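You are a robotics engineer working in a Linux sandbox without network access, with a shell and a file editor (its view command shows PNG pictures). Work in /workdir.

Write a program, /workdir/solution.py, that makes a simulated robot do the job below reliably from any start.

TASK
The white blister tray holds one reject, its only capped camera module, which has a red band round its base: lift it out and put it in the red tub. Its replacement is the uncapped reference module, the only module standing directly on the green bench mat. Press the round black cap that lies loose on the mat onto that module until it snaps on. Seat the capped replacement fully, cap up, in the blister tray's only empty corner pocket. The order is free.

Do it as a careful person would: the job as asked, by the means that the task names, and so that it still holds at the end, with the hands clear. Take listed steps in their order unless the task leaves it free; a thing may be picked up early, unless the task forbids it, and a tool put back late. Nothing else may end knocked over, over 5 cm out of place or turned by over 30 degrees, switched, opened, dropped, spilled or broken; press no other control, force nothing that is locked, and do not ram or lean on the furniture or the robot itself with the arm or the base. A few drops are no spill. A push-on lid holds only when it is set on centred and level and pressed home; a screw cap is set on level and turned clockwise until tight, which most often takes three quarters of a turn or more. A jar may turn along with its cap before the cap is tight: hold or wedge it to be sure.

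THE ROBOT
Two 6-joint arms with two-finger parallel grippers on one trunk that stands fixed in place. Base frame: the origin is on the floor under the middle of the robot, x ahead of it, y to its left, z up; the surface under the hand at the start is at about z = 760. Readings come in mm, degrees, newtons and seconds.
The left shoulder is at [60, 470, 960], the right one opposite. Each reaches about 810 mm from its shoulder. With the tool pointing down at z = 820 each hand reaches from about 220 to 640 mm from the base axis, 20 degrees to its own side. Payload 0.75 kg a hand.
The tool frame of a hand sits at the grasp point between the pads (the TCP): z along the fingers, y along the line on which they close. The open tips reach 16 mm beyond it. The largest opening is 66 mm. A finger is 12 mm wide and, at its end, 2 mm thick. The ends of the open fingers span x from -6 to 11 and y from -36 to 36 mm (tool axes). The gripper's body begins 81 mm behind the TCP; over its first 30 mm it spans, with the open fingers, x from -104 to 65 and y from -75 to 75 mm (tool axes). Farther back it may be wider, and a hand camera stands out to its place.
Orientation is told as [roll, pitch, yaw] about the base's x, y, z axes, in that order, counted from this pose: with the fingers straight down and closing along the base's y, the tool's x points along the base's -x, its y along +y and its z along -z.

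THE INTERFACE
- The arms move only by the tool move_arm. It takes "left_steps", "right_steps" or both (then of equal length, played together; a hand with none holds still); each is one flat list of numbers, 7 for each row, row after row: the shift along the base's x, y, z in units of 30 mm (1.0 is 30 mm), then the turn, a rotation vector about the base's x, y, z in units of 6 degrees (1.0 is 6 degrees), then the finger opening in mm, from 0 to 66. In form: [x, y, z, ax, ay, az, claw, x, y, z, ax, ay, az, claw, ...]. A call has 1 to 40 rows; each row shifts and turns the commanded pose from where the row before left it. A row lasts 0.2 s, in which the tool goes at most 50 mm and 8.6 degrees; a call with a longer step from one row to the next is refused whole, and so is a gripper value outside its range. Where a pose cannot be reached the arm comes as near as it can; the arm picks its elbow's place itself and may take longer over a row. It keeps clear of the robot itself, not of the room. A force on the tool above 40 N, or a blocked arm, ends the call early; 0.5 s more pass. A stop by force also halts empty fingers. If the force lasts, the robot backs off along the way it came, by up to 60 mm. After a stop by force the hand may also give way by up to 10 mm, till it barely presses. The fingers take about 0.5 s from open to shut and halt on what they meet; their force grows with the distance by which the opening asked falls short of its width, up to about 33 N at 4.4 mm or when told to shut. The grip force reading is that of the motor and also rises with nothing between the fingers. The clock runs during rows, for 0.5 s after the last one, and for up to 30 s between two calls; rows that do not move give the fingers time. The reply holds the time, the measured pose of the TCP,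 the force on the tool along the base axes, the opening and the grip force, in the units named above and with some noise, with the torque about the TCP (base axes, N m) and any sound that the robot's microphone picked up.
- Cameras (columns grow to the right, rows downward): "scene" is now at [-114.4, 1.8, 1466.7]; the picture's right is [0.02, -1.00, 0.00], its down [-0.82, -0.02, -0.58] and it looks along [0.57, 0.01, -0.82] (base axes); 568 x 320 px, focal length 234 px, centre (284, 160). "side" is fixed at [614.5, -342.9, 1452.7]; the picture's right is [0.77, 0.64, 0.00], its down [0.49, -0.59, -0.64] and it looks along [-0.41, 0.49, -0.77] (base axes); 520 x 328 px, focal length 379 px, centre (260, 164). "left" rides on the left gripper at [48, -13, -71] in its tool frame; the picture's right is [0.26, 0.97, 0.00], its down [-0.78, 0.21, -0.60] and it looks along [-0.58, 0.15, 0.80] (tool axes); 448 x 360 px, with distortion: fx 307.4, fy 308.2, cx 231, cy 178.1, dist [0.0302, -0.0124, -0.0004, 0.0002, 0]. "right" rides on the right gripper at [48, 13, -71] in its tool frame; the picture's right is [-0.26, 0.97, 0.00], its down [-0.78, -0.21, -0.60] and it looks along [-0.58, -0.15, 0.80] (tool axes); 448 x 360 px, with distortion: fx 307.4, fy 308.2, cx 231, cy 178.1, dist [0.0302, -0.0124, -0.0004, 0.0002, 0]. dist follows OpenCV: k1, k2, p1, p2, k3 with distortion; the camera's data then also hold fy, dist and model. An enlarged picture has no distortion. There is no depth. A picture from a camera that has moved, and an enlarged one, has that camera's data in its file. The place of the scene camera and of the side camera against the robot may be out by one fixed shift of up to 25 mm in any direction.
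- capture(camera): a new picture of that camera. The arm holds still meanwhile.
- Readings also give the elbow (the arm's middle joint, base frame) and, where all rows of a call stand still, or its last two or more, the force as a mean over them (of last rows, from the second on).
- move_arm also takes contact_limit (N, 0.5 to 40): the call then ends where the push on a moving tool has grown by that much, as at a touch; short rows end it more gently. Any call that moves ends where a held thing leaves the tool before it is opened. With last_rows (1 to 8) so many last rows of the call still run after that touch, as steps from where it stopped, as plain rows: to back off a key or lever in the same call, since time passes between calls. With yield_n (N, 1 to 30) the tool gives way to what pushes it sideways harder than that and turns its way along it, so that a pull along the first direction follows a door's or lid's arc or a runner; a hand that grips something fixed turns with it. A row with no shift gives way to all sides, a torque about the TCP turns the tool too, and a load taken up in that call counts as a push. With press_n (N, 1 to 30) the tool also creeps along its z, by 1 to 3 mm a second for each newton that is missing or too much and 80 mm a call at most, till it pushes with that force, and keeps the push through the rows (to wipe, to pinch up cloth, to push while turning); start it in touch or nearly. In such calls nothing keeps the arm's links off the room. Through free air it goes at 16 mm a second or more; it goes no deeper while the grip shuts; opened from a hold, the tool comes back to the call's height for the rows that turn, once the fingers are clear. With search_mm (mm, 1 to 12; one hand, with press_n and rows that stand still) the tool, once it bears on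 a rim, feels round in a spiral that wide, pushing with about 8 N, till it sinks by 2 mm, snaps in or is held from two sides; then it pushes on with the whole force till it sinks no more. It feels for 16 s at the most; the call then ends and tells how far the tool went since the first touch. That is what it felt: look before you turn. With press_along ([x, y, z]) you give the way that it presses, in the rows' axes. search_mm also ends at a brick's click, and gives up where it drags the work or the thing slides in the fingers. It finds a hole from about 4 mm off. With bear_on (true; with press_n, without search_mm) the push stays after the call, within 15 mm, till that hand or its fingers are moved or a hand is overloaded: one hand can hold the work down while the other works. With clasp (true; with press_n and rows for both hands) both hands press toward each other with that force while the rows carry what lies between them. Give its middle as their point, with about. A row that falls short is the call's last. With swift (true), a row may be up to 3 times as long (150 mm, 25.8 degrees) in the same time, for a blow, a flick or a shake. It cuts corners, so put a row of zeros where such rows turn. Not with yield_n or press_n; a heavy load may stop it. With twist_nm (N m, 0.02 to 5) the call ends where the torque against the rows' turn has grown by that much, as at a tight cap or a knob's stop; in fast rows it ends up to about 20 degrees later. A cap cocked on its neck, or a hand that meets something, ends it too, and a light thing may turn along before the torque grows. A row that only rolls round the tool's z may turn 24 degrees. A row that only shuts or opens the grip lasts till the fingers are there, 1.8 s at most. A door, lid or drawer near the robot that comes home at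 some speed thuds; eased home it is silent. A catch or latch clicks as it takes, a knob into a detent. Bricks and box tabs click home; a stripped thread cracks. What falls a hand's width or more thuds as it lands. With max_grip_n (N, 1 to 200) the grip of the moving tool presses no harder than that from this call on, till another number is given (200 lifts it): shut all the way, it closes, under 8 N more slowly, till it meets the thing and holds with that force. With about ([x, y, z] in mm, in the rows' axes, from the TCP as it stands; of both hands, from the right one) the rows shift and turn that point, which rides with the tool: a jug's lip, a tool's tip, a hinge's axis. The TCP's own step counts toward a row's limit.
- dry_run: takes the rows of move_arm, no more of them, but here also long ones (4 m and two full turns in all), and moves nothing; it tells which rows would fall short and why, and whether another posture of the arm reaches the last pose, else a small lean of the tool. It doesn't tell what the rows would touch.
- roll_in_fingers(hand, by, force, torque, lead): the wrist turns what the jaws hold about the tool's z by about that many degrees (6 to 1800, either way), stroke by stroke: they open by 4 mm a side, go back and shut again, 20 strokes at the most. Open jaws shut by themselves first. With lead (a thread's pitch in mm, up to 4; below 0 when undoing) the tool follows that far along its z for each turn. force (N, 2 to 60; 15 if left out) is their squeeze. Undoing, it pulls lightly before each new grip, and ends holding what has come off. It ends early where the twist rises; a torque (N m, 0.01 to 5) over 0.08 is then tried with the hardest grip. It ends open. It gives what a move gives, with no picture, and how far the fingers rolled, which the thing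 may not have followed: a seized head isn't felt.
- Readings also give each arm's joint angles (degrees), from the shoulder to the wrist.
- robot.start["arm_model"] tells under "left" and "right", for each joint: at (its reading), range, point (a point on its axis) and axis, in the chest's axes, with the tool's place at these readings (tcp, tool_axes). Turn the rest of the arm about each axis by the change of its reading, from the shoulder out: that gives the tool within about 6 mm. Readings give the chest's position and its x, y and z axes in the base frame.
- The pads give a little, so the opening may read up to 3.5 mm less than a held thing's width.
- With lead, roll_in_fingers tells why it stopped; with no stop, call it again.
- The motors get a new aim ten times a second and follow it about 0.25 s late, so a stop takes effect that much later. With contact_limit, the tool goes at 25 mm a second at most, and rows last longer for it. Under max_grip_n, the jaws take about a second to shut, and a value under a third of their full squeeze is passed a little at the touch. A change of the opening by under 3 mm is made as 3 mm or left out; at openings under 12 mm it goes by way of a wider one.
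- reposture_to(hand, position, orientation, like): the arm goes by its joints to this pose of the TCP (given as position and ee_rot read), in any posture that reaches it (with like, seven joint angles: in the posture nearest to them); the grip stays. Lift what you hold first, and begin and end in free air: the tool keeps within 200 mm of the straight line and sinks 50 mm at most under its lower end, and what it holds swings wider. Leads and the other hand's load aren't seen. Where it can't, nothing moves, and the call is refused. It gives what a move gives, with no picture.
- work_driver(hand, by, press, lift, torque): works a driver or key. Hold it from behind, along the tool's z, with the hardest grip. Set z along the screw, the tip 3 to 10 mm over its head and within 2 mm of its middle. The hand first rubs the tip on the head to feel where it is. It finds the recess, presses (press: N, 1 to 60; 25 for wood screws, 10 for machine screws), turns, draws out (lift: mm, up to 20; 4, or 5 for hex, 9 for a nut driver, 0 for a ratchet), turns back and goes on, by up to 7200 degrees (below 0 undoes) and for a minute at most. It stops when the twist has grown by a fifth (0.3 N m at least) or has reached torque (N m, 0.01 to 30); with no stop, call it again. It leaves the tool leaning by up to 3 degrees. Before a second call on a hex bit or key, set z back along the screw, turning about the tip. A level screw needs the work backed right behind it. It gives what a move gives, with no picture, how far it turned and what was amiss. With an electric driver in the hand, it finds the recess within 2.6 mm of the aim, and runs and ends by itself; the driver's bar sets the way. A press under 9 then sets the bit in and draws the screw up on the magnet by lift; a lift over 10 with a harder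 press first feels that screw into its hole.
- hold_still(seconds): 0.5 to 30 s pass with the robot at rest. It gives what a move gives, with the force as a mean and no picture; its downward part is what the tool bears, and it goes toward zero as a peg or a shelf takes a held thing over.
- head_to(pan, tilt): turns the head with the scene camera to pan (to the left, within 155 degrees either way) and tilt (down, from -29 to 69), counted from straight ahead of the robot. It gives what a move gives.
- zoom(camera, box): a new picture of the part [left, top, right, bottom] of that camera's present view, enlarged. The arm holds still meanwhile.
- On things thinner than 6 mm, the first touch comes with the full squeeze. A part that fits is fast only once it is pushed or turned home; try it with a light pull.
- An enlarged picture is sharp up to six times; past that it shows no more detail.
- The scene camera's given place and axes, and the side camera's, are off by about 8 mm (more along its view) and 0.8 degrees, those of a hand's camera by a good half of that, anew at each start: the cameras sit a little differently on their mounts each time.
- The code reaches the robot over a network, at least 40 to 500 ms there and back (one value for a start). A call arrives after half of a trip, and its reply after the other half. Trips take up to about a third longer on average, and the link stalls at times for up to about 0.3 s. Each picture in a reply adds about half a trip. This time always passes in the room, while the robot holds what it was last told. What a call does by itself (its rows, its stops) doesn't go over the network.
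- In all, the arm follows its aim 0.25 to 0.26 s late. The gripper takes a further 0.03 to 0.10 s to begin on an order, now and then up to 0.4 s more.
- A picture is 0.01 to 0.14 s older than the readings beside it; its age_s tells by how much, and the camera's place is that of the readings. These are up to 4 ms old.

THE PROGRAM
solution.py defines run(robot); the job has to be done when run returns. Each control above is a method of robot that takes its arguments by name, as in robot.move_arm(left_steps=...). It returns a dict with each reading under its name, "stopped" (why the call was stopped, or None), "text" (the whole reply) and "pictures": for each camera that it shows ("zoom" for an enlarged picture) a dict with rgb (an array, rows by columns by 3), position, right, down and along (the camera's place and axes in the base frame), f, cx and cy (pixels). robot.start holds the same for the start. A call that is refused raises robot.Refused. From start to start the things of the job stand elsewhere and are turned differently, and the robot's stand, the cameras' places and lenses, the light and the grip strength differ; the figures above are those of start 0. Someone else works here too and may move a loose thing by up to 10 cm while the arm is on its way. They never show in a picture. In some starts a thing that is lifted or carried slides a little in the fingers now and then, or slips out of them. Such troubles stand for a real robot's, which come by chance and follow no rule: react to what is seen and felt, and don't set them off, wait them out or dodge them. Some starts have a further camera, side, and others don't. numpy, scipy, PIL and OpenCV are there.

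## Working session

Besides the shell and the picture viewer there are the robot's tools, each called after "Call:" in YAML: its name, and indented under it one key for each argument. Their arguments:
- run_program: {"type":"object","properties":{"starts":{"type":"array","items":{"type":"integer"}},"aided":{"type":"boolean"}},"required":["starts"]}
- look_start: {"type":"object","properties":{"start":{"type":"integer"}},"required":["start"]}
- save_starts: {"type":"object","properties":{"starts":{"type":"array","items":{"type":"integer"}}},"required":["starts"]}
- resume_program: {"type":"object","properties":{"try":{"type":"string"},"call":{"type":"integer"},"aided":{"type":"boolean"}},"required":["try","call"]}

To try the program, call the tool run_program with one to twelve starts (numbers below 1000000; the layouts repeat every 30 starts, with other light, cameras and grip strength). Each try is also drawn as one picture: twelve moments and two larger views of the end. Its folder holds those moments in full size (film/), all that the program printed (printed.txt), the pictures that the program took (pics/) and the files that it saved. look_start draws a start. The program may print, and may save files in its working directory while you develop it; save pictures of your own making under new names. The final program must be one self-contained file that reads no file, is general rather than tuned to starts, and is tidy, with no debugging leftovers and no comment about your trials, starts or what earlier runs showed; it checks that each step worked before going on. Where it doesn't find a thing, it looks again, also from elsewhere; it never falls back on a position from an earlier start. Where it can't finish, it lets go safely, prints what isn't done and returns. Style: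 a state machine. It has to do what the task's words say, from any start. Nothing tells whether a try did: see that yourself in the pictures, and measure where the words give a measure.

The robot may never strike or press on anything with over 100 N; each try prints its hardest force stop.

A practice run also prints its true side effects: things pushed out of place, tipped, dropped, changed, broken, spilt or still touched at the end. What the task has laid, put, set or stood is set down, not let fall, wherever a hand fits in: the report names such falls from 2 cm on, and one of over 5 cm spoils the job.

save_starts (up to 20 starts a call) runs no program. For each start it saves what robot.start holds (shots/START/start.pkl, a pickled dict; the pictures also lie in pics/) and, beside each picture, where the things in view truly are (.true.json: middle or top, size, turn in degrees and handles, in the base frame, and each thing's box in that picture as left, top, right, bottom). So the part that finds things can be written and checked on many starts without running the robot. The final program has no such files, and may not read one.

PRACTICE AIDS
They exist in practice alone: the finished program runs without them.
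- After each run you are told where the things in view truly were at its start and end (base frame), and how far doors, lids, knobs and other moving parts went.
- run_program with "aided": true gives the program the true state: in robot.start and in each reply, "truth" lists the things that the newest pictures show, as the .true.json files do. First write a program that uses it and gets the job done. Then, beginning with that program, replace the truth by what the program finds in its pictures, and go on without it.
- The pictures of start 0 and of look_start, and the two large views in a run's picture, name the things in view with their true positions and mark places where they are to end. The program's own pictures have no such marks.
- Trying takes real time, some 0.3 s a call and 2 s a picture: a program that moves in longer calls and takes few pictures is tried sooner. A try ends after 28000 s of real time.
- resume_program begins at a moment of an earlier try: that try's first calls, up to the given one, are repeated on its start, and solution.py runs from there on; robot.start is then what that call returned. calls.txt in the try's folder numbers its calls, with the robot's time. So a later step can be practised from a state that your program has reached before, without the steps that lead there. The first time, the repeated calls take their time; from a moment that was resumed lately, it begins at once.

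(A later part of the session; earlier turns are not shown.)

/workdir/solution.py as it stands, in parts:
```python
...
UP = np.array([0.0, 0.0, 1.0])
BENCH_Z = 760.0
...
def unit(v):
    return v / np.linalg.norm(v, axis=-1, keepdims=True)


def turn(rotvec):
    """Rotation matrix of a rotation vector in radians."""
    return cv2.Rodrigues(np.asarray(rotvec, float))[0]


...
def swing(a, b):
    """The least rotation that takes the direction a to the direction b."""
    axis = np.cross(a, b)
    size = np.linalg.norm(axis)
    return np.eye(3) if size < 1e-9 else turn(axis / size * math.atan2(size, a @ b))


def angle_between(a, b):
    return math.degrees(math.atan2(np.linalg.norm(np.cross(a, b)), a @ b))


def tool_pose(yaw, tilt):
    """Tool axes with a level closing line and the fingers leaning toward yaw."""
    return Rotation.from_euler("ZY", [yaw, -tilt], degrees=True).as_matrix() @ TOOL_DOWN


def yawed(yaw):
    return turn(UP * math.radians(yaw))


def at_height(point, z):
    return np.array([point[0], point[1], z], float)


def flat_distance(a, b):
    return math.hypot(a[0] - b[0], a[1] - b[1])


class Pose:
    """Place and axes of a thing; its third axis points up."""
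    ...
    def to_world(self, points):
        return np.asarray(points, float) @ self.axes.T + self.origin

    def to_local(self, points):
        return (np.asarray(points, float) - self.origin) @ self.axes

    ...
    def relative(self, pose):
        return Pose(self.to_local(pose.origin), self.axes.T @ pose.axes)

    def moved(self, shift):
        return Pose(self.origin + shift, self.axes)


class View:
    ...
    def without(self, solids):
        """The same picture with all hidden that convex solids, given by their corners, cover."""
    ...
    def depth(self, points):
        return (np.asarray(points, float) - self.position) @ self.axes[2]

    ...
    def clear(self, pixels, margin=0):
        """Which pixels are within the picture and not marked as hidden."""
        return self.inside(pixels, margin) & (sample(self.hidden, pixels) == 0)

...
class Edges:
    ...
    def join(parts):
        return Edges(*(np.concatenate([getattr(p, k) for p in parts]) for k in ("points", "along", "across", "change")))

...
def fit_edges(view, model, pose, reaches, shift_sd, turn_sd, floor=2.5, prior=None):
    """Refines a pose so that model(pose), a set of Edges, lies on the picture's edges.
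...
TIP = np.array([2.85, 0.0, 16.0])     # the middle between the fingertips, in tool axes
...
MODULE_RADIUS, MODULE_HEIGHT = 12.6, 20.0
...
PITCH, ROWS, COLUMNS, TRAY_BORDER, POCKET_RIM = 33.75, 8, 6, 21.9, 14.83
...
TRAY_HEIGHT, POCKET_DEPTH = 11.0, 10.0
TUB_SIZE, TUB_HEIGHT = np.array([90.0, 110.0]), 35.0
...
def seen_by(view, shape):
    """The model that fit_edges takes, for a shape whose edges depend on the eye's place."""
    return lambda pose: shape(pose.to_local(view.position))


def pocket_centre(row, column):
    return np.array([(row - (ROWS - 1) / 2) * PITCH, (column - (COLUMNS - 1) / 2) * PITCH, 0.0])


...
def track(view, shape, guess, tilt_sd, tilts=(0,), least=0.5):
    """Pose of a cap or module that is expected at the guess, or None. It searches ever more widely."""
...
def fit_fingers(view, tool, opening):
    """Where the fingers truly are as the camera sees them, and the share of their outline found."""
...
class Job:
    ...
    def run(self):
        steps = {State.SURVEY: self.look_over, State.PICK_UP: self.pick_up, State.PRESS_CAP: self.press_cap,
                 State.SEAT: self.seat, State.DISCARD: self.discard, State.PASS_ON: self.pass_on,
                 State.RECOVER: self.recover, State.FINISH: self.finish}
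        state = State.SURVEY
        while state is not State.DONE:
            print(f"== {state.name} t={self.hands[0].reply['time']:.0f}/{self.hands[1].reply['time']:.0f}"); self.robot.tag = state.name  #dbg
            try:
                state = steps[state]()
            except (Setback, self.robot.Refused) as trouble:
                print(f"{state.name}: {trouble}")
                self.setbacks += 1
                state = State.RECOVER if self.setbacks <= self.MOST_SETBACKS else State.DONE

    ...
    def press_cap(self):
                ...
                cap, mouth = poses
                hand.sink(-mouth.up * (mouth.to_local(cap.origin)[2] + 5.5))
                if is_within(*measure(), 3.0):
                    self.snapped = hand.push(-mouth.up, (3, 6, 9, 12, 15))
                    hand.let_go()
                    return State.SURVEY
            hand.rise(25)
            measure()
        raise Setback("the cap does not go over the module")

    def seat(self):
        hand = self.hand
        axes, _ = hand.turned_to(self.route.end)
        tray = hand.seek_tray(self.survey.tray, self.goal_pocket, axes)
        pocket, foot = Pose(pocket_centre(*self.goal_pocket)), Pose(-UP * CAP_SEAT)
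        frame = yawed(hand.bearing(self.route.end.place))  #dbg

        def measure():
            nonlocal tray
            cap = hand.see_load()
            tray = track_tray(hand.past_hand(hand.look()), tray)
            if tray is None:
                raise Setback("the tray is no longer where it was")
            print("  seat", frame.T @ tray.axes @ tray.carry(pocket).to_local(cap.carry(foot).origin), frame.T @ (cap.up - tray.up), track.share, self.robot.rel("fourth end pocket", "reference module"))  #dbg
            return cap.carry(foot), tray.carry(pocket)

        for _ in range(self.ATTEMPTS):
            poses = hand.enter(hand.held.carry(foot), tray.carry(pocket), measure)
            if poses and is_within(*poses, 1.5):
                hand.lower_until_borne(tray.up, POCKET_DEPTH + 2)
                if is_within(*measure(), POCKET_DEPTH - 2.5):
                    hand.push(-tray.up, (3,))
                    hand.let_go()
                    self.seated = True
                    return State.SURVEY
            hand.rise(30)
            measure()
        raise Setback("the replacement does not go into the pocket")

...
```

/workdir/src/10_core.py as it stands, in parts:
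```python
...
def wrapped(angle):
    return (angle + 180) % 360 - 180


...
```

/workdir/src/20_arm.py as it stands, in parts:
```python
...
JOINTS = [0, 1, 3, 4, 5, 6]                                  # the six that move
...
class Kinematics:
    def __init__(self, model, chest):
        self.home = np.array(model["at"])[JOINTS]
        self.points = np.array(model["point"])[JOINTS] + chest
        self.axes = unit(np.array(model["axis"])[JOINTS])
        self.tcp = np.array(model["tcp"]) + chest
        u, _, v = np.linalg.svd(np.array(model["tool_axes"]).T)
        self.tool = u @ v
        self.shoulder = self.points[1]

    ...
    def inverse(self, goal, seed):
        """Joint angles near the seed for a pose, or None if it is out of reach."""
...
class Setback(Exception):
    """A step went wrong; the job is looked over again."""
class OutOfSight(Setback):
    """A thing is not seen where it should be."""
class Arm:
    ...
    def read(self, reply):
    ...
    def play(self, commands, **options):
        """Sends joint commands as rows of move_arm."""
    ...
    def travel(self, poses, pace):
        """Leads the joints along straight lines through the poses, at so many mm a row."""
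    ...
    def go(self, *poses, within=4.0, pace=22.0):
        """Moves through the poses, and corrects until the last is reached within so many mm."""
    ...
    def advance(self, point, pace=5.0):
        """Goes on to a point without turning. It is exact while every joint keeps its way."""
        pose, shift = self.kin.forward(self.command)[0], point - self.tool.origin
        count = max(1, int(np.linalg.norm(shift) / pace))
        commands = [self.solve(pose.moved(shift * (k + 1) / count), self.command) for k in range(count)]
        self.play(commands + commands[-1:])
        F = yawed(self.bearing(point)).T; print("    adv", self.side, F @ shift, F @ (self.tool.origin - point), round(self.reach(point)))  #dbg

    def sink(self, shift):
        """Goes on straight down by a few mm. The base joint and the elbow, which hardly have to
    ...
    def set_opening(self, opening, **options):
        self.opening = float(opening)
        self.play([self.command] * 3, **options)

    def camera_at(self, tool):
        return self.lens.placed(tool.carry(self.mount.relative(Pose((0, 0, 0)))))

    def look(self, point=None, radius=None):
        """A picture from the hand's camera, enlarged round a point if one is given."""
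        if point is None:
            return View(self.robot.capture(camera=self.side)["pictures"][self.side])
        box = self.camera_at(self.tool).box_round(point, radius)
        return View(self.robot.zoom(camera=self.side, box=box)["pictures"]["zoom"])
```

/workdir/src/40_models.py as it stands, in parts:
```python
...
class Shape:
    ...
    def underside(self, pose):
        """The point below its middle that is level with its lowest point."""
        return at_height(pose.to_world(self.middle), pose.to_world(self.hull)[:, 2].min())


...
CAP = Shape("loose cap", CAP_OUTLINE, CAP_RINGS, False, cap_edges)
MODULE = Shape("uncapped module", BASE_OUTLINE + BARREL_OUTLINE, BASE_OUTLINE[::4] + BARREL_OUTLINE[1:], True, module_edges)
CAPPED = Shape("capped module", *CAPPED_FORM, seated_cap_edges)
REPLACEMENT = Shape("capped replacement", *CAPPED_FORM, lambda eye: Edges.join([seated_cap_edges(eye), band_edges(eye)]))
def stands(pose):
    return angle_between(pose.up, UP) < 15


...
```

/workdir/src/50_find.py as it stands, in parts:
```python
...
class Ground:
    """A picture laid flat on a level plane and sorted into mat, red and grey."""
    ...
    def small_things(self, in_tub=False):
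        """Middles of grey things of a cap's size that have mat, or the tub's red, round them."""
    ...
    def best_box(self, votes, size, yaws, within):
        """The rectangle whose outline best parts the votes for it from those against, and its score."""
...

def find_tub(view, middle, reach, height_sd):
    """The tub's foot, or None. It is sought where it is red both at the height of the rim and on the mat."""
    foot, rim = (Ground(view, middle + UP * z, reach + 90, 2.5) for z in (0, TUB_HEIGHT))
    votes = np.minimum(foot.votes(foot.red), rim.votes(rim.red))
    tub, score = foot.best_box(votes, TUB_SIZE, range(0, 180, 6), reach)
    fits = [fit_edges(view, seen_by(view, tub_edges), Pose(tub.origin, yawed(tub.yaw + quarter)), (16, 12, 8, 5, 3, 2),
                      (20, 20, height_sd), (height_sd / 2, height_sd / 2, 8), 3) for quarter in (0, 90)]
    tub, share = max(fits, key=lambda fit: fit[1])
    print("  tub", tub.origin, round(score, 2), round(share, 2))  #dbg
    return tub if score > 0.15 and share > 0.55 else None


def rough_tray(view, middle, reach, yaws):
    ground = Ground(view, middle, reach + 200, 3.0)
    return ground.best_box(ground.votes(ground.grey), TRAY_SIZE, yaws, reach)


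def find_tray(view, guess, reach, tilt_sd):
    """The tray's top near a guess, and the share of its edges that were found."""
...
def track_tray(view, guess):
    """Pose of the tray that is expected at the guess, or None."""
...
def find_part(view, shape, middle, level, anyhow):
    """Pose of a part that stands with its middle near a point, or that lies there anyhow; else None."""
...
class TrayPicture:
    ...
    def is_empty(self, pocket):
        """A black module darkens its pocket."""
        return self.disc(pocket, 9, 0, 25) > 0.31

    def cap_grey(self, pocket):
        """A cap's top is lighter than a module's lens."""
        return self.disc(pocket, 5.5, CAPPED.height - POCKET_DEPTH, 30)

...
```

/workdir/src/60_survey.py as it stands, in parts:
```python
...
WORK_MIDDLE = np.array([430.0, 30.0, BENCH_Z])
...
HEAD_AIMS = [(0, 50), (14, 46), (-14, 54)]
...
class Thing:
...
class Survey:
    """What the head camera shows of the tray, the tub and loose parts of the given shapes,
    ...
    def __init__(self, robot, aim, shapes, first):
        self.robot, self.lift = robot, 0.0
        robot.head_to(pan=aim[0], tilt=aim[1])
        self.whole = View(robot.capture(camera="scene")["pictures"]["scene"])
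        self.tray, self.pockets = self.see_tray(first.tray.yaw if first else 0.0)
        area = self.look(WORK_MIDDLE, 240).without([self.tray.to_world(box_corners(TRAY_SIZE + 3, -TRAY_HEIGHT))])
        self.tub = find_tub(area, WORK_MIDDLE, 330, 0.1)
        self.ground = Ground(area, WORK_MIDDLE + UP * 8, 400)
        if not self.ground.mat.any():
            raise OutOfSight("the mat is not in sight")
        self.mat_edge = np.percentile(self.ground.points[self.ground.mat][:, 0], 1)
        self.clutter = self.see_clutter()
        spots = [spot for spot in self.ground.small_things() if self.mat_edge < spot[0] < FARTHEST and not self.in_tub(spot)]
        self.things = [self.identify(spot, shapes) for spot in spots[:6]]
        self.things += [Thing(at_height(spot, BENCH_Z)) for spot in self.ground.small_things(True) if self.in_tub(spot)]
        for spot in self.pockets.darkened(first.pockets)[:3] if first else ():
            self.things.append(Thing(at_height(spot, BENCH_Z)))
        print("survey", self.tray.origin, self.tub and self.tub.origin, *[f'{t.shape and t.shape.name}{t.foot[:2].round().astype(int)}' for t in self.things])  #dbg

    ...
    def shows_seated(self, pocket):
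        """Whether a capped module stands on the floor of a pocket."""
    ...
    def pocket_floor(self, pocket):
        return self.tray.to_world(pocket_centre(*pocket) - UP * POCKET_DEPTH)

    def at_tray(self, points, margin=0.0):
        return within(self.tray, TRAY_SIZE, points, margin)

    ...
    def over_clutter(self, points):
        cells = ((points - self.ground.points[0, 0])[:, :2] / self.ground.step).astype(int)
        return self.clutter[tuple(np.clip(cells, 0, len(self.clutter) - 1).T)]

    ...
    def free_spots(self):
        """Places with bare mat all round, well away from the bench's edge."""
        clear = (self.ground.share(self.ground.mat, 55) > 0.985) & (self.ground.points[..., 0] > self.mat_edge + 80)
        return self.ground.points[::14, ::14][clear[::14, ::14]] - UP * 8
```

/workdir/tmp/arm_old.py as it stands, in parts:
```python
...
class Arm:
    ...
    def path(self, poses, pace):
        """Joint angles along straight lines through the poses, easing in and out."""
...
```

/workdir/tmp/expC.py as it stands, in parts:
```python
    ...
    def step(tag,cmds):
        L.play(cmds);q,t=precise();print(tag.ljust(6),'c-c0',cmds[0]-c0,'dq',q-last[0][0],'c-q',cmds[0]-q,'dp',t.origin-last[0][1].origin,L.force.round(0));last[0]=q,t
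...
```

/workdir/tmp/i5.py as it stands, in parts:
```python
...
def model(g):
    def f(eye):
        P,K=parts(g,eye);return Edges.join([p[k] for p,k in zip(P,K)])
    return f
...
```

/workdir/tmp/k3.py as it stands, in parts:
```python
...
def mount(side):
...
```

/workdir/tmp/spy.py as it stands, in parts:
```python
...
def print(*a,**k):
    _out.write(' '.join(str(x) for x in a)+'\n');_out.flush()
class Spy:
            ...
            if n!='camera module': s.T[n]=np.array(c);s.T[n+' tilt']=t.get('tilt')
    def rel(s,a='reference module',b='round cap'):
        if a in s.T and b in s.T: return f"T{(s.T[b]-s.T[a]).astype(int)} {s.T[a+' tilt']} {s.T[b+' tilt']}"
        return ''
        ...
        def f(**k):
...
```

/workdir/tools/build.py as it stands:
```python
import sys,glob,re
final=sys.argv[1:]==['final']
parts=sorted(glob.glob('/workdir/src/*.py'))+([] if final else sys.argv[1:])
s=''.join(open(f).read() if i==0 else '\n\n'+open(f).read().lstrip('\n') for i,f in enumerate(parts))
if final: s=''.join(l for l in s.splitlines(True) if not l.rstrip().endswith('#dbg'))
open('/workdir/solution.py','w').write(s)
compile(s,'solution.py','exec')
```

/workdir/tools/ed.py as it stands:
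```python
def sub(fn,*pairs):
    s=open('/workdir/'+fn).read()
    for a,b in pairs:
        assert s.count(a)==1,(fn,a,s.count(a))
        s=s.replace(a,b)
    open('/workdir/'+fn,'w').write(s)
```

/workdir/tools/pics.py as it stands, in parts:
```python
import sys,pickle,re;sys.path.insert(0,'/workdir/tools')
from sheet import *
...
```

```bash
cd /workdir && python3 - <<'E'
import sys;sys.path.insert(0,'tools')
from ed import sub
s=open('src/50_find.py').read()
a=s.index('def find_tub');b=s.index('def rough_tray')
s=s[:a]+'''def find_tub(view, guess, reach, height_sd):
    """The tub's foot, or None. The fit starts from the guess, and from where it is red both
    at the height of the rim and on the mat."""
    foot, rim = (Ground(view, guess.origin + UP * z, reach + 90, 2.5) for z in (0, TUB_HEIGHT))
    votes = np.minimum(foot.votes(foot.red), rim.votes(rim.red))
    rough, score = foot.best_box(votes, TUB_SIZE, range(0, 180, 6), reach)
    fits = [fit_edges(view, seen_by(view, tub_edges), start, (16, 12, 8, 5, 3, 2),
                      (20, 20, height_sd), (height_sd / 2, height_sd / 2, 8), 3)
            for start in (guess, rough, Pose(rough.origin, yawed(rough.yaw + 90)))]
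    tub, share = max(fits, key=lambda fit: fit[1])
    print("  tub", tub.origin, round(score, 2), [round(f[1], 2) for f in fits])  #dbg
    return tub if score > 0.15 and share > 0.6 else None


'''+s[b:]
open('src/50_find.py','w').write(s)
sub('src/60_survey.py',('find_tub(area, WORK_MIDDLE, 330, 0.1)','find_tub(area, Pose(WORK_MIDDLE), 330, 0.1)'))
E
cat > src/70_hand.py <<'E'


# ---------------------------------------------------------------------------
# What a hand can do
# ---------------------------------------------------------------------------

CARRY_HEIGHT = 46.0
APPROACH_OPENING = 38.0
HALF_TIP = 5.08             # half the width of a fingertip
HOLDING_FORCE = 12.0
ENTRY_DEPTH = 2.7
ENTRY_ATTEMPTS = 9


@dataclass
class Stance:
    """How the tool stands at a place on the bench."""
    place: np.ndarray
    yaw: float
    tilt: float

    @property
    def axes(self):
        return tool_pose(self.yaw, self.tilt)


@dataclass
class Load:
    """What a hand holds, and how things stood as it took hold."""
    shape: Shape
    pose: Pose          # from the hand's camera
    stance: Stance
    axes: np.ndarray    # of the tool
    level: np.ndarray   # the part's axis, which is the mat's normal if it stood upright
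    ground: float       # the height of its lowest point


def is_within(part, mouth, depth):
    """Whether a part has gone level into a mouth by that depth."""
    x, y, z = mouth.to_local(part.origin)
    return z < -depth and math.hypot(x, y) < 3.5 and angle_between(part.up, mouth.up) < 9


def grip_height(shape, pose):
    """Where along its axis a part is gripped: near the end that is uppermost."""
    if shape is CAP:
        return 4.7
    return shape.height - 6.3 if pose.up[2] > -0.35 else 5.2


class Hand(Arm):
    """An arm that steers by its camera. Its poses are as read from the motors, so they are
    a little off, but the fingers and the things that they go to are off alike."""

    def __init__(self, robot, side):
        super().__init__(robot, side)
        self.sign = 1 if side == "left" else -1
        self.calibrated = False
        self.shift = np.zeros(3)    # from where the survey has a thing to where this hand sees it
        self.load = None

    # Places and ways

    @property
    def camera(self):
        return self.camera_at(self.tool).pose

    @property
    def held(self):
        return self.camera.carry(self.load.pose)

    def reach(self, point):
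        return flat_distance(point, self.kin.shoulder)

    def bearing(self, point):
        return math.degrees(math.atan2(*(point - self.kin.shoulder)[1::-1]))

    def slant(self, point):
        """The way in for each mm of descent, along which none of the big joints turns back."""
        return yawed(self.bearing(point)) @ np.array([0.45, 0.2, -1.0])

    def park(self):
        rest = Pose((250, 380 * self.sign, 980), tool_pose(-25 * self.sign, 0))
        if np.linalg.norm(rest.origin - self.tool.origin) > 35:
            self.go(rest, within=30, pace=35)

    def rise(self, height):
        self.go(self.tool.moved(UP * height), within=12, pace=12)

    def face(self, point, axes, distance):
        """Goes to where the camera has the point in view, clear of the fingers."""
        camera = self.camera_at(Pose((0, 0, 0), axes)).pose
        sight = unit(camera.carry(self.fingers).to_world(TIP + (18, 0, 0)) - camera.origin)
        self.go(Pose(point - camera.origin - sight * distance, axes), within=12)

    def turned_to(self, stance):
        """The tool's axes for a stance, and the axis that the load then has."""
        spin = stance.axes @ self.load.stance.axes.T
        return spin @ self.load.axes, spin @ self.load.level

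    def over(self, point, axes, height):
        """The tool's pose that has the load's underside at a height above the ground at a point."""
        load = Pose((0, 0, 0), axes).carry(self.tool.relative(self.held))
        return Pose(at_height(point, self.load.ground + height) - self.load.shape.underside(load), axes)

    def hover(self, point, axes, short):
        """Carries the load, low over the bench, to so many mm short of a point."""
        self.go(self.over(point - yawed(self.bearing(point)) @ (short, 10, 0), axes, CARRY_HEIGHT), within=8, pace=16)

    def aimed(self, handle, target, turning):
        """The tool's pose that brings a handle, which rides with it, onto a target."""
        spin = swing(handle.up, target.up) if turning else np.eye(3)
        return Pose(target.origin + spin @ (self.tool.origin - handle.origin), spin @ self.tool.axes)

    def close_in(self, handle, target, measure, heights):
        """Brings a handle down the slant toward a target, through the heights. `measure` looks
        afresh and gives both their poses; the last ones are returned."""
        way = self.slant(target.origin)
        self.go(self.aimed(handle, target, True).moved(-way * 40))
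        self.go(self.aimed(*measure(), True).moved(-way * 29), within=8, pace=8)
        for height in heights:
            self.advance(self.aimed(*measure(), False).origin - way * height)
        return measure()

    # Seeing

    def past_hand(self, view):
        """The picture less what the fingers and their load cover."""
        fingers = view.pose.carry(self.fingers)
        solids = [fingers.to_world(corners) for corners in finger_solids(self.width)]
        if self.load:
            solids.append(view.pose.carry(self.load.pose).to_world(self.load.shape.hull * (1.08, 1.08, 1)))
        return view.without(solids)

    def wide_view(self):
        view = self.look()
        if not self.calibrated:
            fingers, share = fit_fingers(view, view.pose.carry(self.mount), self.width)
            print(self.side, "fingers", round(share, 2), self.mount.relative(view.pose.relative(fingers)).origin)  #dbg
            if share > 0.7:
                self.fingers, self.calibrated = view.pose.relative(fingers), True
        return self.past_hand(view)

    def seek(self, place, axes, finder, name, short=26):
        """Looks at a place of the survey, then round it, until the finder has a pose."""
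        expected = place + self.shift
        outward = yawed(self.bearing(place))[:, 0]
        for distance, beyond in ((230, 0), (290, -70), (290, 70)):
            if self.load:
                self.hover(expected, axes, short - beyond / 3)
            else:
                self.face(expected + UP * 8 + outward * beyond, axes, distance)
            view = self.wide_view()
            found = finder(view, expected) if self.calibrated else None
            if found is not None:
                return found
        raise OutOfSight(f"the {self.side} hand does not see the {name}")

    def spot_tray(self, view, tray, place):
        """The tray as this hand sees it, or None; the shift is noted for a place on it."""
        pose, share = find_tray(view, tray.moved(self.shift), 60, 3.0)
        print("  tray", pose.origin, pose.up, round(share, 2))  #dbg
        if share < 0.58:
            return None
        self.note_shift(place, pose.to_world(tray.to_local(place)))
        return pose

    def seek_part(self, shape, thing, axes, survey, up=UP):
        """The pose of a part at or near a thing of the survey. An empty hand finds it however it lies."""
        def finder(view, expected):
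            level = swing(UP, up)
            if survey.at_tray(thing.foot, 20):
                tray = self.spot_tray(view, survey.tray, thing.foot)
                if tray is None:
                    return None
                spots, level = [tray.to_world(survey.tray.to_local(thing.foot)) + UP * 12], tray.axes
            else:
                in_tub = thing.seen and survey.in_tub(thing.foot)
                spots = Ground(view, expected + UP * 8, 60 if in_tub else 150).small_things(in_tub)
            for spot in sorted(spots, key=lambda spot: flat_distance(spot, expected))[:3]:
                pose = find_part(self.past_hand(self.look(spot, 33)), shape, spot, level, not self.load)
                if pose is not None:
                    return pose
            return None

        pose = self.seek(thing.foot, axes, finder, shape.name)
        if thing.seen and not survey.at_tray(thing.foot, 20):
            self.note_shift(thing.foot, shape.underside(pose))
        return pose

    def seek_tub(self, tub, axes):
        """The tub's foot. Where it is not as the survey had it, a second look has to agree."""
        def finder(view, expected):
            return find_tub(view, Pose(at_height(expected, self.load.ground), tub.axes), 130, 6.0)

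        for _ in range(4):
            seen = self.seek(tub.origin, axes, finder, "tub", 48)
            if flat_distance(seen.origin, tub.origin + self.shift) < 18:
                return seen
            tub = Pose(seen.origin - self.shift, yawed(seen.yaw))
        raise OutOfSight("the looks at the tub do not agree")

    def note_shift(self, surveyed, seen):
        if flat_distance(surveyed + self.shift, seen) < 50:
            self.shift = seen - surveyed

    def see_load(self, view=None):
        """Fits an upright load again, since it may slide in the fingers."""
        view = view or self.look(self.held.to_world(self.load.shape.middle), 26)
        pose = track(view, self.load.shape.standing, view.pose.carry(self.load.pose), 3.0, (-7, 0, 7))
        if pose is None:
            raise OutOfSight(f"the {self.load.shape.name} is not seen in the {self.side} hand")
        self.load.pose = view.pose.relative(pose)
        return pose

    def bears_module(self):
        """Whether the reference module hangs under the cap that is held; the load is noted accordingly."""
        view = self.look(self.held.to_world(UP * (self.load.shape.height - 14)), 28)
        top = self.see_load(view).carry(Pose(UP * self.load.shape.height))
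        module = top.carry(Pose(-UP * CAPPED.height))
        share = fit_edges(view, seen_by(view, band_edges), module, (1.0, 0.7, 0.5), 0.3, 1.0, 6.0)[1]
        print("  band", round(share, 2), "grip", self.fingers.relative(view.pose.relative(top.carry(Pose(-UP * CAP.height)))).origin, round(angle_between(top.up, self.load.level)), self.width)  #dbg
        self.load.shape = REPLACEMENT if share > 0.35 else CAP
        self.load.pose = view.pose.relative(top.carry(Pose(-UP * self.load.shape.height)))
        return self.load.shape is REPLACEMENT

    # Taking and leaving

    def take(self, shape, pose, stance, support):
        """Takes hold of a part and lifts it. The fingertips stay above the height of its support."""
        upright, grip = stands(pose), Pose(UP * grip_height(shape, pose))
        room = min(4.7 if upright else 7.0, pose.to_world(grip.origin)[2] - support - 0.5)
        tilt = math.radians(abs(stance.tilt))
        x, _, z = stance.axes.T @ (UP if upright else pose.up)
        pinch = Pose(TIP - UP * max(1.0, (room - HALF_TIP * math.sin(tilt)) / math.cos(tilt)), turn((0, math.atan2(x, z), 0)))

        def measure():
            nonlocal pose
            view = self.look(pose.to_world(shape.middle), 30)
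            if upright:
                pose = track(view, shape.standing, pose, 2.0)
            else:
                pose = track(self.past_hand(view), shape.tumbled, pose, 4.0, least=0.38)
            if pose is None:
                raise OutOfSight(f"the {shape.name} is no longer where it was")
            print("  take", self.camera.carry(self.fingers).to_local(pose.carry(grip).origin) - pinch.origin, pose.up, track.share)  #dbg
            return self.camera.carry(self.fingers).carry(pinch), pose.carry(grip)

        self.opening = APPROACH_OPENING
        handle, target = self.close_in(self.camera.carry(self.fingers).carry(pinch), pose.carry(grip), measure, (20, 10))
        for _ in range(2):
            self.advance(self.aimed(handle, target, False).origin)
            handle, target = measure()
            miss = np.abs(self.tool.axes.T @ (target.origin - handle.origin))
            if (miss < (2.5, 4, 1.5)).all() or miss.max() > 7:
                break
        if not (miss < (4, 5, 3.5)).all():
            raise Setback(f"the fingers do not get round the {shape.name}")
        load = Load(shape, self.camera.relative(pose), stance, self.tool.axes, pose.up, shape.underside(pose)[2])
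        self.set_opening(0, max_grip_n=HOLDING_FORCE)
        self.set_opening(0)
        self.load = load
        self.check_hold()
        self.rise(CARRY_HEIGHT)
        self.check_hold()

    def check_hold(self):
        if not 17 < self.width < 29:
            raise Setback(f"the {self.side} fingers are {self.width:.0f} mm apart, which is no part's width")

    def lower_until_borne(self, up, most):
        """Goes down in short steps until the tool no longer follows. Tells whether it came to rest."""
        for _ in range(int(most / 3.5) + 1):
            before = self.tool.origin[2]
            self.sink(-up * 3.5)
            print("  lower", round(before - self.tool.origin[2], 1), self.force)  #dbg
            if before - self.tool.origin[2] < 1.5:
                return True
        return False

    def set_down(self, point, axes):
        """Sets the load on the mat or on the tub's floor, whose height is known roughly."""
        goal, way = self.over(point, axes, 0), self.slant(point)
        self.go(goal.moved(-way * CARRY_HEIGHT), within=8, pace=16)
        self.travel([goal.moved(-way * 24)], 8)
        self.advance(goal.origin - way * 9)
        if self.tool.origin[2] > goal.origin[2] + 18:
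            raise Setback("something is in the way where the load was to be set down")
        if not self.lower_until_borne(UP, 40):
            raise Setback("nothing bears the load where it was to be set down")
        self.let_go()

    def let_go(self):
        self.load = None
        self.set_opening(APPROACH_OPENING)
        self.rise(CARRY_HEIGHT + 12)

    # Fitting together

    def enter(self, measure, aim):
        """Leads the load a little way into a mouth, so gently that a miss does no harm. Returns by
        how much the tool missed its last step, or None if it was not lined up for that step."""
        load, mouth = self.close_in(*measure(), measure, (20, 11, 4.5))
        gap = mouth.origin + aim - load.origin
        height = -gap @ mouth.up
        outward, sideways, _ = yawed(self.bearing(mouth.origin)).T @ (gap + height * mouth.up) / max(height, 1.0)
        if not (0.05 < outward < 0.95 and -0.1 < sideways < 0.65):
            return None
        goal = self.tool.origin + gap * (1 + ENTRY_DEPTH / max(height, 1.0))
        self.advance(goal)
        return self.tool.origin - goal

    def insert(self, measure, go_home):
        """Tries again and again to enter a mouth and to go home in it, and tells whether that worked.
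        `measure` gives the poses of the load and of the mouth."""
        aim = np.zeros(3)
        for attempt in range(ENTRY_ATTEMPTS):
            miss = self.enter(measure, aim + yawed(137.5 * attempt)[:, 0] * 0.15 * math.sqrt(attempt))
            if miss is not None:
                aim = np.clip(aim - 0.3 * miss * (1, 1, 0), -0.9, 0.9)
                with contextlib.suppress(OutOfSight):
                    load, mouth = measure()
                    if is_within(load, mouth, 0.8) and go_home(load, mouth):
                        return True
            self.rise(26)
        return False

    def push(self, way, forces):
        """Presses along a way with one force after the other until something snaps, then eases off.
        Tells whether it heard the snap."""
        self.set_opening(0, max_grip_n=200.0)
        start, rest, snapped = self.q.copy(), self.command.copy(), False
        for force in forces:
            self.play(list(np.linspace(self.command, self.lean(rest + self.q - start, way * force), 4)[[1, 2, 3, 3]]))
            snapped = "heard: snap" in self.reply["text"]
            print("  push", force, self.tool.origin, self.force, snapped)  #dbg
            if snapped:
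                break
        self.play(list(np.linspace(self.command, self.q, 6)[1:]))
        return snapped
E
cat > src/80_plan.py <<'E'


# ---------------------------------------------------------------------------
# Choosing the hand and its stance
# ---------------------------------------------------------------------------

TILTS = range(12, 41, 4)                        # for fitting parts together
YAW_OFFSETS = (0, -15, 15, -30, 30, -45, 45, -60, 60)
LEANS = range(-34, 39, 8)                       # for moving and turning parts
WIDE_OFFSETS = (0, -30, 30, -60, 60, -90, 90)
EASY_COST = 4.0

FINGER_POINTS = np.concatenate([np.linspace(corners[k], corners[k + 4], 12)
                                for corners in finger_solids(APPROACH_OPENING) for k in range(4)])
SIGHT_POINTS = np.linspace(TIP + (14, 0, 6), (48, 0, -71), 12)
BODY_POINTS = np.array([(x, y, -81) for x in (-104, -62, -20, 22, 65) for y in range(-75, 76, 30)]
                       + [(62, y, -58) for y in (-30, 0, 30)])


@dataclass
class Route:
    cost: float = np.inf
    hand: Hand = None
    start: Stance = None
    end: Stance = None


def cheapest(routes):
    return min(routes, key=lambda route: route.cost, default=Route())


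def strain(hand, stance):
    """How awkward a stance is for the arm: near full stretch, or with the wrist nearly straight or at its stop."""
    bearing = hand.bearing(stance.place)
    base = hand.kin.home[0] + hand.kin.axes[0, 2] * (bearing - hand.bearing(hand.kin.tcp))
    cost = 0.0
    for height in (20, 90):
        pose = Pose(stance.place + UP * height - stance.axes @ TIP, stance.axes)
        q = hand.kin.inverse(pose, (base, 35, 100, 0, 45, stance.yaw - bearing))
        if q is None or (q < hand.kin.low + 8).any() or (q > hand.kin.high - 8).any():
            return np.inf
        cost += (max(0.0, 62 - q[2]) / 12) ** 2 + (max(0.0, 18 - q[4]) / 8) ** 2
    return cost


def crowding(stance, obstacles, survey):
    """How near the hand comes to the obstacles, and how low its body hangs over other things on the bench."""
    points = (np.concatenate([BODY_POINTS, FINGER_POINTS, SIGHT_POINTS]) - TIP) @ stance.axes.T + stance.place + UP * 4
    body = points[:len(BODY_POINTS)]
    cost = (np.max(BENCH_Z + 105 - body[survey.over_clutter(body), 2], initial=0.0) / 14) ** 2
    for box, size, height in obstacles:
        local = box.to_local(points)
        gap = np.c_[np.abs(local[:, :2]) - size / 2, local[:, 2] - height].max(1).min()
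        cost += (max(0.0, 10 - gap) / 8) ** 2 + 8 * (gap < 0.5)
    return cost


def best_stance(hand, places, tilt, survey):
    """Cost and stance for working at the first of the places with that tilt."""
    obstacles, best = survey.obstacles(*places), (np.inf, None)
    for offset in YAW_OFFSETS:
        stance = Stance(places[0], hand.bearing(places[0]) + offset, tilt)
        cost = (offset / 30) ** 2 + crowding(stance, obstacles, survey)
        if cost < best[0]:
            best = min(best, (cost + strain(hand, stance), stance), key=lambda choice: choice[0])
    return best


def upright_route(hands, start, end, survey):
    """The easiest way for one hand to carry a part upright and to fit it at the end."""
    routes = []
    for hand, tilt in itertools.product(hands, TILTS):
        if max(hand.reach(start), hand.reach(end)) < 740:
            (first_cost, first), (last_cost, last) = (best_stance(hand, places, tilt, survey) for places in ([start], [end, start]))
            routes.append(Route(first_cost + last_cost + ((tilt - 20) / 12) ** 2, hand, first, last))
    return cheapest(routes)


def free_route(hand, start, up, ends, survey, righting):
    """The easiest way to take a part whose axis is `up` and to leave it at one of the ends.
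    `righting` is the cost of each degree by which it then still leans."""
    def rated(places, offsets):
        obstacles = survey.obstacles(*places)
        for offset, tilt in itertools.product(offsets, LEANS):
            stance = Stance(places[0], hand.bearing(places[0]) + offset, tilt)
            cost = (offset / 70) ** 2 + ((tilt - 16) / 40) ** 2 + crowding(stance, obstacles, survey) + strain(hand, stance)
            yield cost, offset, stance

    offsets = WIDE_OFFSETS
    if math.hypot(up[0], up[1]) > 0.26:
        heading = math.degrees(math.atan2(up[1], up[0])) - hand.bearing(start)
        offsets = [offset for offset in (wrapped(heading), wrapped(heading + 180)) if abs(offset) < 125]
    lasts = [last for end in ends for last in rated([end, start], WIDE_OFFSETS)]
    routes = []
    for first_cost, first_offset, first in rated([start], offsets):
        lean = math.degrees(math.atan2(up @ yawed(first.yaw)[:, 0], up[2])) + first.tilt
        routes += [Route(first_cost + last_cost + righting * abs(wrapped(lean - last.tilt)), hand, first, last)
                   for last_cost, last_offset, last in lasts if abs(last_offset - first_offset) <= 95]
    return cheapest(routes)


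def handy_spots(hands, start, survey):
    """A few free spots that the hands reach with ease, not far from the start."""
    def effort(spot):
        return max(abs(hand.reach(spot) - 470) for hand in hands) + 0.15 * flat_distance(spot, start)

    return sorted(survey.free_spots(), key=effort)[:12:4]


def route_aside(hand, start, up, survey):
    """The way to stand a part on open ground, as nearly upright as the hand can turn it."""
    return free_route(hand, start, up, handy_spots([hand], start, survey), survey, 0.25)


def nearest(hands, place):
    return min(hands, key=lambda hand: hand.reach(place))


def plan_route(hands, start, end, survey):
    """The route to the end, or to a free spot from where it is reached more easily. Tells which of the two it is."""
    best = direct = upright_route(hands, start, end, survey)
    total, giver, taker = direct.cost, nearest(hands, start), nearest(hands, end)
    for spot in handy_spots([giver, taker], start, survey) if direct.cost > EASY_COST else ():
        first = free_route(giver, start, UP, [spot], survey, 0.25)
        cost = first.cost + upright_route(hands, spot, end, survey).cost + 3
        if cost < total:
            best, total = first, cost
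    return best, best is direct
E
cat > src/90_job.py <<'E'


# ---------------------------------------------------------------------------
# The job
# ---------------------------------------------------------------------------

class State(enum.Enum):
    SURVEY = enum.auto()
    PICK_UP = enum.auto()
    PRESS_CAP = enum.auto()
    SEAT = enum.auto()
    DISCARD = enum.auto()
    SET_ASIDE = enum.auto()
    RECOVER = enum.auto()
    LET_GO = enum.auto()
    FINISH = enum.auto()
    DONE = enum.auto()


AFTER_SETBACK = {State.SURVEY: State.SURVEY, State.RECOVER: State.LET_GO, State.LET_GO: State.SURVEY}
MOST_SURVEYS = 28
CRAMPED_COST = 18.0


class Job:
    """Caps the replacement, seats it and discards the reject. Every carry starts from a new survey,
    which also shows whether the one before has worked."""

    def __init__(self, robot):
        self.robot = robot
        self.hands = [Hand(robot, side) for side in ("left", "right")]
        self.survey = self.first_survey = None
        self.surveys = self.blind_surveys = 0
        self.goal_pocket = self.reject_pocket = self.module = None
        self.shape = self.thing = self.route = self.delivery = None
        self.lost_at, self.searched = None, []
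        self.snapped = self.seated = self.discarded = False

    @property
    def hand(self):
        return self.route.hand

    def run(self):
        steps = {State.SURVEY: self.look_over, State.PICK_UP: self.pick_up, State.PRESS_CAP: self.press_cap,
                 State.SEAT: self.seat, State.DISCARD: self.discard, State.SET_ASIDE: self.set_aside,
                 State.RECOVER: self.recover, State.LET_GO: self.let_go, State.FINISH: self.finish}
        state = State.SURVEY
        while state is not State.DONE:
            print(f"== {state.name} t={max(h.reply['time'] for h in self.hands):.0f}"); self.robot.tag = state.name  #dbg
            try:
                state = steps[state]()
            except (Setback, self.robot.Refused) as trouble:
                print(f"{state.name}: {trouble}")
                self.blind_surveys += state is State.SURVEY
                state = AFTER_SETBACK.get(state, State.RECOVER)

    # Looking over the bench and choosing the next carry

    def look_over(self):
        self.surveys += 1
        if self.surveys > MOST_SURVEYS:
            return State.FINISH
        for hand in self.hands:
            hand.park()
        aim = HEAD_AIMS[self.blind_surveys % len(HEAD_AIMS)]
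        self.survey = survey = Survey(self.robot, aim, [CAPPED] if self.snapped else [CAP, MODULE], self.first_survey)
        if self.first_survey is None:
            self.read_tray()
        if not self.snapped:
            return self.plan_capping()
        self.discarded = self.seated and any(survey.in_tub(thing.foot) for thing in survey.things)
        if self.discarded or not self.seated:
            self.seated = survey.shows_seated(self.goal_pocket)
        if not self.seated:
            return self.carry(CAPPED, self.whereabouts(CAPPED, survey.things), survey.pocket_floor(self.goal_pocket), State.SEAT)
        return State.FINISH if self.discarded else self.plan_discarding()

    def read_tray(self):
        pockets = self.survey.pockets
        corners = [corner for corner in itertools.product((0, ROWS - 1), (0, COLUMNS - 1)) if pockets.is_empty(corner)]
        filled = sorted((pocket for pocket in np.ndindex(ROWS, COLUMNS) if not pockets.is_empty(pocket)), key=pockets.cap_grey)
        print("  greys", [round(float(pockets.cap_grey(p)), 2) for p in filled[-3:]])  #dbg
        capped = next((pocket for pocket in filled[:-4:-1] if self.survey.shows_seated(pocket)), None)
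        if len(corners) != 1 or capped is None:
            raise OutOfSight("the tray does not show one empty corner and a capped module")
        self.first_survey, self.goal_pocket, self.reject_pocket = self.survey, corners[0], capped

    def whereabouts(self, shape, things):
        """The likeliest place of a part that a hand has not yet searched in vain."""
        unclear = [thing for thing in things if thing.shape is None]
        guesses = [self.survey.tub.origin] if self.survey.tub else []
        if self.lost_at is not None:
            unclear.sort(key=lambda thing: flat_distance(thing.foot, self.lost_at))
            guesses.insert(0, self.lost_at)
        for thing in [thing for thing in things if thing.shape is shape] + unclear + [Thing(place, seen=False) for place in guesses]:
            if all(flat_distance(thing.foot, place) > 15 for place in self.searched):
                return thing
        self.searched = []
        raise OutOfSight(f"the {shape.name} is not in sight")

    def plan_capping(self):
        things = self.survey.things
        module = next((thing for thing in things if thing.shape is MODULE), None)
        if module is None and self.lost_at is not None and self.module:
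            module = self.module    # the cap may lie on it or in front of it
        elif module is None:
            return self.clear_away(self.whereabouts(MODULE, things))
        elif self.lost_at is None and upright_route(self.hands, module.foot, module.foot, self.survey).cost > CRAMPED_COST:
            return self.clear_away(module)
        self.module = module
        return self.carry(CAP, self.whereabouts(CAP, things), module.foot, State.PRESS_CAP)

    def plan_discarding(self):
        survey = self.survey
        if survey.tub is None:
            raise OutOfSight("the tub is not in sight")
        things = [thing for thing in survey.things if flat_distance(thing.foot, survey.pocket_floor(self.goal_pocket)) > 22]
        if not survey.pockets.is_empty(self.reject_pocket):
            things.insert(0, Thing(survey.pocket_floor(self.reject_pocket), CAPPED))
        return self.carry(CAPPED, self.whereabouts(CAPPED, things), survey.tub.origin, State.DISCARD)

    def clear_away(self, module):
        self.shape, self.thing = MODULE, module
        self.follow(route_aside(nearest(self.hands, module.foot), module.foot, UP, self.survey), State.SET_ASIDE)
        return State.PICK_UP

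    def carry(self, shape, thing, end, delivery):
        self.shape, self.thing = shape, thing
        route, direct = plan_route(self.hands, thing.foot, end, self.survey)
        self.follow(route, delivery if direct else State.SET_ASIDE)
        return State.PICK_UP

    def follow(self, route, delivery):
        if route.cost == np.inf:
            self.searched.append(self.thing.foot)
            raise Setback(f"no hand can carry the {self.shape.name} from {np.round(self.thing.foot)}")
        self.route, self.delivery = route, delivery
        print("route", route.hand.side, round(route.cost, 1), delivery.name, [(round(route.hand.reach(s.place)), round(s.yaw - route.hand.bearing(s.place)), s.tilt) for s in (route.start, route.end)])  #dbg

    # Carrying

    def pick_up(self):
        hand, shape, thing, survey = self.hand, self.shape, self.thing, self.survey
        hand.opening = 66.0
        self.searched.append(thing.foot)
        pose = hand.seek_part(shape, thing, self.route.start.axes, survey)
        self.searched = []
        place, support = at_height(shape.underside(pose) - hand.shift, BENCH_Z), shape.underside(pose)[2]
        if survey.at_tray(place):
            support = max(support, BENCH_Z + hand.shift[2] + TRAY_HEIGHT)
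        if not stands(pose) and self.delivery is State.DISCARD:
            self.follow(free_route(hand, place, pose.up, [survey.tub.origin], survey, 0.0), State.DISCARD)
        elif not stands(pose):
            self.follow(route_aside(hand, place, pose.up, survey), State.SET_ASIDE)
        elif flat_distance(place, thing.foot) > 25:
            self.follow(*self.replanned(place))
        hand.take(shape, pose, self.route.start, support)
        self.lost_at = None
        if self.delivery in (State.PRESS_CAP, State.SEAT) and hand.bears_module() != self.snapped:
            self.snapped = not self.snapped
            raise Setback("the cap is fast on the module" if self.snapped else "the cap has come off the module")
        return self.delivery

    def replanned(self, place):
        """Route and delivery for an upright part that the hand has found elsewhere than it was thought to be."""
        route = upright_route([self.hand], place, self.route.end.place, self.survey)
        if route.cost < 2 * EASY_COST:
            return route, self.delivery
        return route_aside(self.hand, place, UP, self.survey), State.SET_ASIDE

    def press_cap(self):
        hand = self.hand
        axes, up = hand.turned_to(self.route.end)
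        module, level = hand.seek_part(MODULE, self.module, axes, self.survey, up), swing(UP, up)
        frame = yawed(hand.bearing(module.origin))  #dbg

        def measure():
            nonlocal module
            apart = np.linalg.norm(hand.held.origin - module.origin)
            view = hand.look((hand.held.origin + module.origin) / 2 + UP * 5, 22 + 0.28 * apart)
            cap = hand.see_load(view)
            seen = track(hand.past_hand(view), module_edges, Pose(module.origin, level), 0.5)
            if seen is None:
                raise OutOfSight("the module is no longer where it was")
            module = seen
            print("  press", frame.T @ level @ module.to_local(cap.origin), frame.T @ (cap.up - module.up), track.share, self.robot.rel())  #dbg
            return cap, module.carry(Pose(UP * MODULE_HEIGHT))

        def go_home(cap, top):
            hand.sink(-top.up * (top.to_local(cap.origin)[2] + 5.5))
            return is_within(*measure(), 3.0)

        if not hand.insert(measure, go_home):
            raise Setback("the cap does not go over the module")
        self.snapped = hand.push(-module.up, (3, 6, 9, 12, 15))
        if not self.snapped:
            raise_later = None  #dbg
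            print("PRESS_CAP: the cap was not heard to snap on")
            self.lost_at = self.module.foot
        hand.let_go()
        return State.SURVEY

    def seat(self):
        hand, surveyed, place = self.hand, self.survey.tray, self.route.end.place
        axes, _ = hand.turned_to(self.route.end)
        tray = hand.seek(place, axes, lambda view, _: hand.spot_tray(view, surveyed, place), "tray")
        frame = yawed(hand.bearing(place))  #dbg

        def measure():
            nonlocal tray
            module = hand.see_load()
            seen = track_tray(hand.past_hand(hand.look()), tray)
            if seen is None:
                raise OutOfSight("the tray is no longer where it was")
            tray = seen
            print("  seat", frame.T @ tray.axes @ tray.carry(Pose(pocket_centre(*self.goal_pocket))).to_local(module.origin), frame.T @ (module.up - tray.up), track.share, self.robot.rel("fourth end pocket", "reference module"))  #dbg
            return module, tray.carry(Pose(pocket_centre(*self.goal_pocket)))

        def go_home(_, pocket):
            hand.lower_until_borne(pocket.up, POCKET_DEPTH + 2)
            return is_within(*measure(), POCKET_DEPTH - 2.5)

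        if not hand.insert(measure, go_home):
            raise Setback("the replacement does not go into the pocket")
        hand.push(-tray.up, (3,))
        hand.let_go()
        return State.SURVEY

    def discard(self):
        axes, _ = self.hand.turned_to(self.route.end)
        self.hand.set_down(self.hand.seek_tub(self.survey.tub, axes).origin, axes)
        return State.SURVEY

    def set_aside(self):
        axes, _ = self.hand.turned_to(self.route.end)
        self.hand.set_down(self.route.end.place + self.hand.shift, axes)
        return State.SURVEY

    # After a setback, and at the end

    def recover(self):
        """Stands what is still held on a free spot of the mat."""
        hand = self.hand
        if hand.load:
            hand.set_opening(0)
        if hand.load and hand.width > 15:
            here, stance = hand.tool.origin - hand.shift, hand.load.stance
            ends = [Stance(spot, hand.bearing(spot) + stance.yaw - hand.bearing(stance.place), stance.tilt)
                    for spot in sorted(self.survey.free_spots(), key=lambda spot: flat_distance(spot, here))[:30]]
            self.route.end = min(ends, key=lambda end: strain(hand, end) + flat_distance(end.place, here) / 50, default=stance)
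            hand.rise(max(0.0, CARRY_HEIGHT + hand.load.ground - hand.load.shape.underside(hand.held)[2]))
            return self.set_aside()
        return State.LET_GO

    def let_go(self):
        """Lowers what may still be held, opens the fingers and lifts them clear."""
        hand = self.hand
        if hand.load:
            self.lost_at = at_height(hand.tool.origin - hand.shift, BENCH_Z)
        if hand.load and hand.width > 15:
            with contextlib.suppress(Setback, self.robot.Refused):
                hand.lower_until_borne(UP, CARRY_HEIGHT + 20)
        if hand.load or hand.tool.origin[2] < BENCH_Z + 100:
            hand.let_go()
        return State.SURVEY

    def finish(self):
        for hand in self.hands:
            with contextlib.suppress(Setback, self.robot.Refused):
                hand.park()
        steps = {"the cap is not snapped onto the replacement": self.snapped,
                 "the replacement is not seated in the corner pocket": self.seated,
                 "the reject is not in the tub": self.discarded}
        left = [step for step, done in steps.items() if not done]
        print("Not done: " + "; ".join(left) if left else "The job is done.")
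        return State.DONE


def run(robot):
    Job(robot).run()
E
python3 - <<'E'
import sys;sys.path.insert(0,'/workdir/tools')
from ed import sub
sub('/workdir/src/90_job.py',('            raise_later = None  #dbg\n',''))
sub('/workdir/src/20_arm.py',('''        self.points = np.array(model["point"])''','''        self.low, self.high = np.array(model["range"])[JOINTS].T
        self.points = np.array(model["point"])'''))
E
python3 tools/build.py tmp/spy.py; python3 -m pyflakes solution.py 2>&1 | head; python3 -c "
import pickle,glob
s=pickle.load(open(glob.glob('shots/*/start.pkl')[0],'rb'));print(s['arm_model']['left']['range'])"
```

```text
python3.13: No module named pyflakes
[[-175.0, 175.0], [-104.0, 70.0], [0.0, 0.0], [2.0, 178.0], [-175.0, 175.0], [-105.0, 126.0], [-175.0, 175.0]]Traceback (most recent call last):
  File "<stdin>", line 3, in <module>
  File "/workdir/tools/ed.py", line 2, in sub
    s=open('/workdir/'+fn).read()
      ~~~~^^^^^^^^^^^^^^^^
FileNotFoundError: [Errno 2] No such file or directory: '/workdir//workdir/src/90_job.py'
```

```bash
cd /workdir && python3 - <<'E'
import sys;sys.path.insert(0,'/workdir/tools')
from ed import sub
sub('src/90_job.py',('            raise_later = None  #dbg\n',''))
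sub('src/20_arm.py',('''        self.points = np.array(model["point"])''','''        self.low, self.high = np.array(model["range"])[JOINTS].T
        self.points = np.array(model["point"])'''))
E
python3 tools/build.py tmp/spy.py
```

```text
(no output)
```

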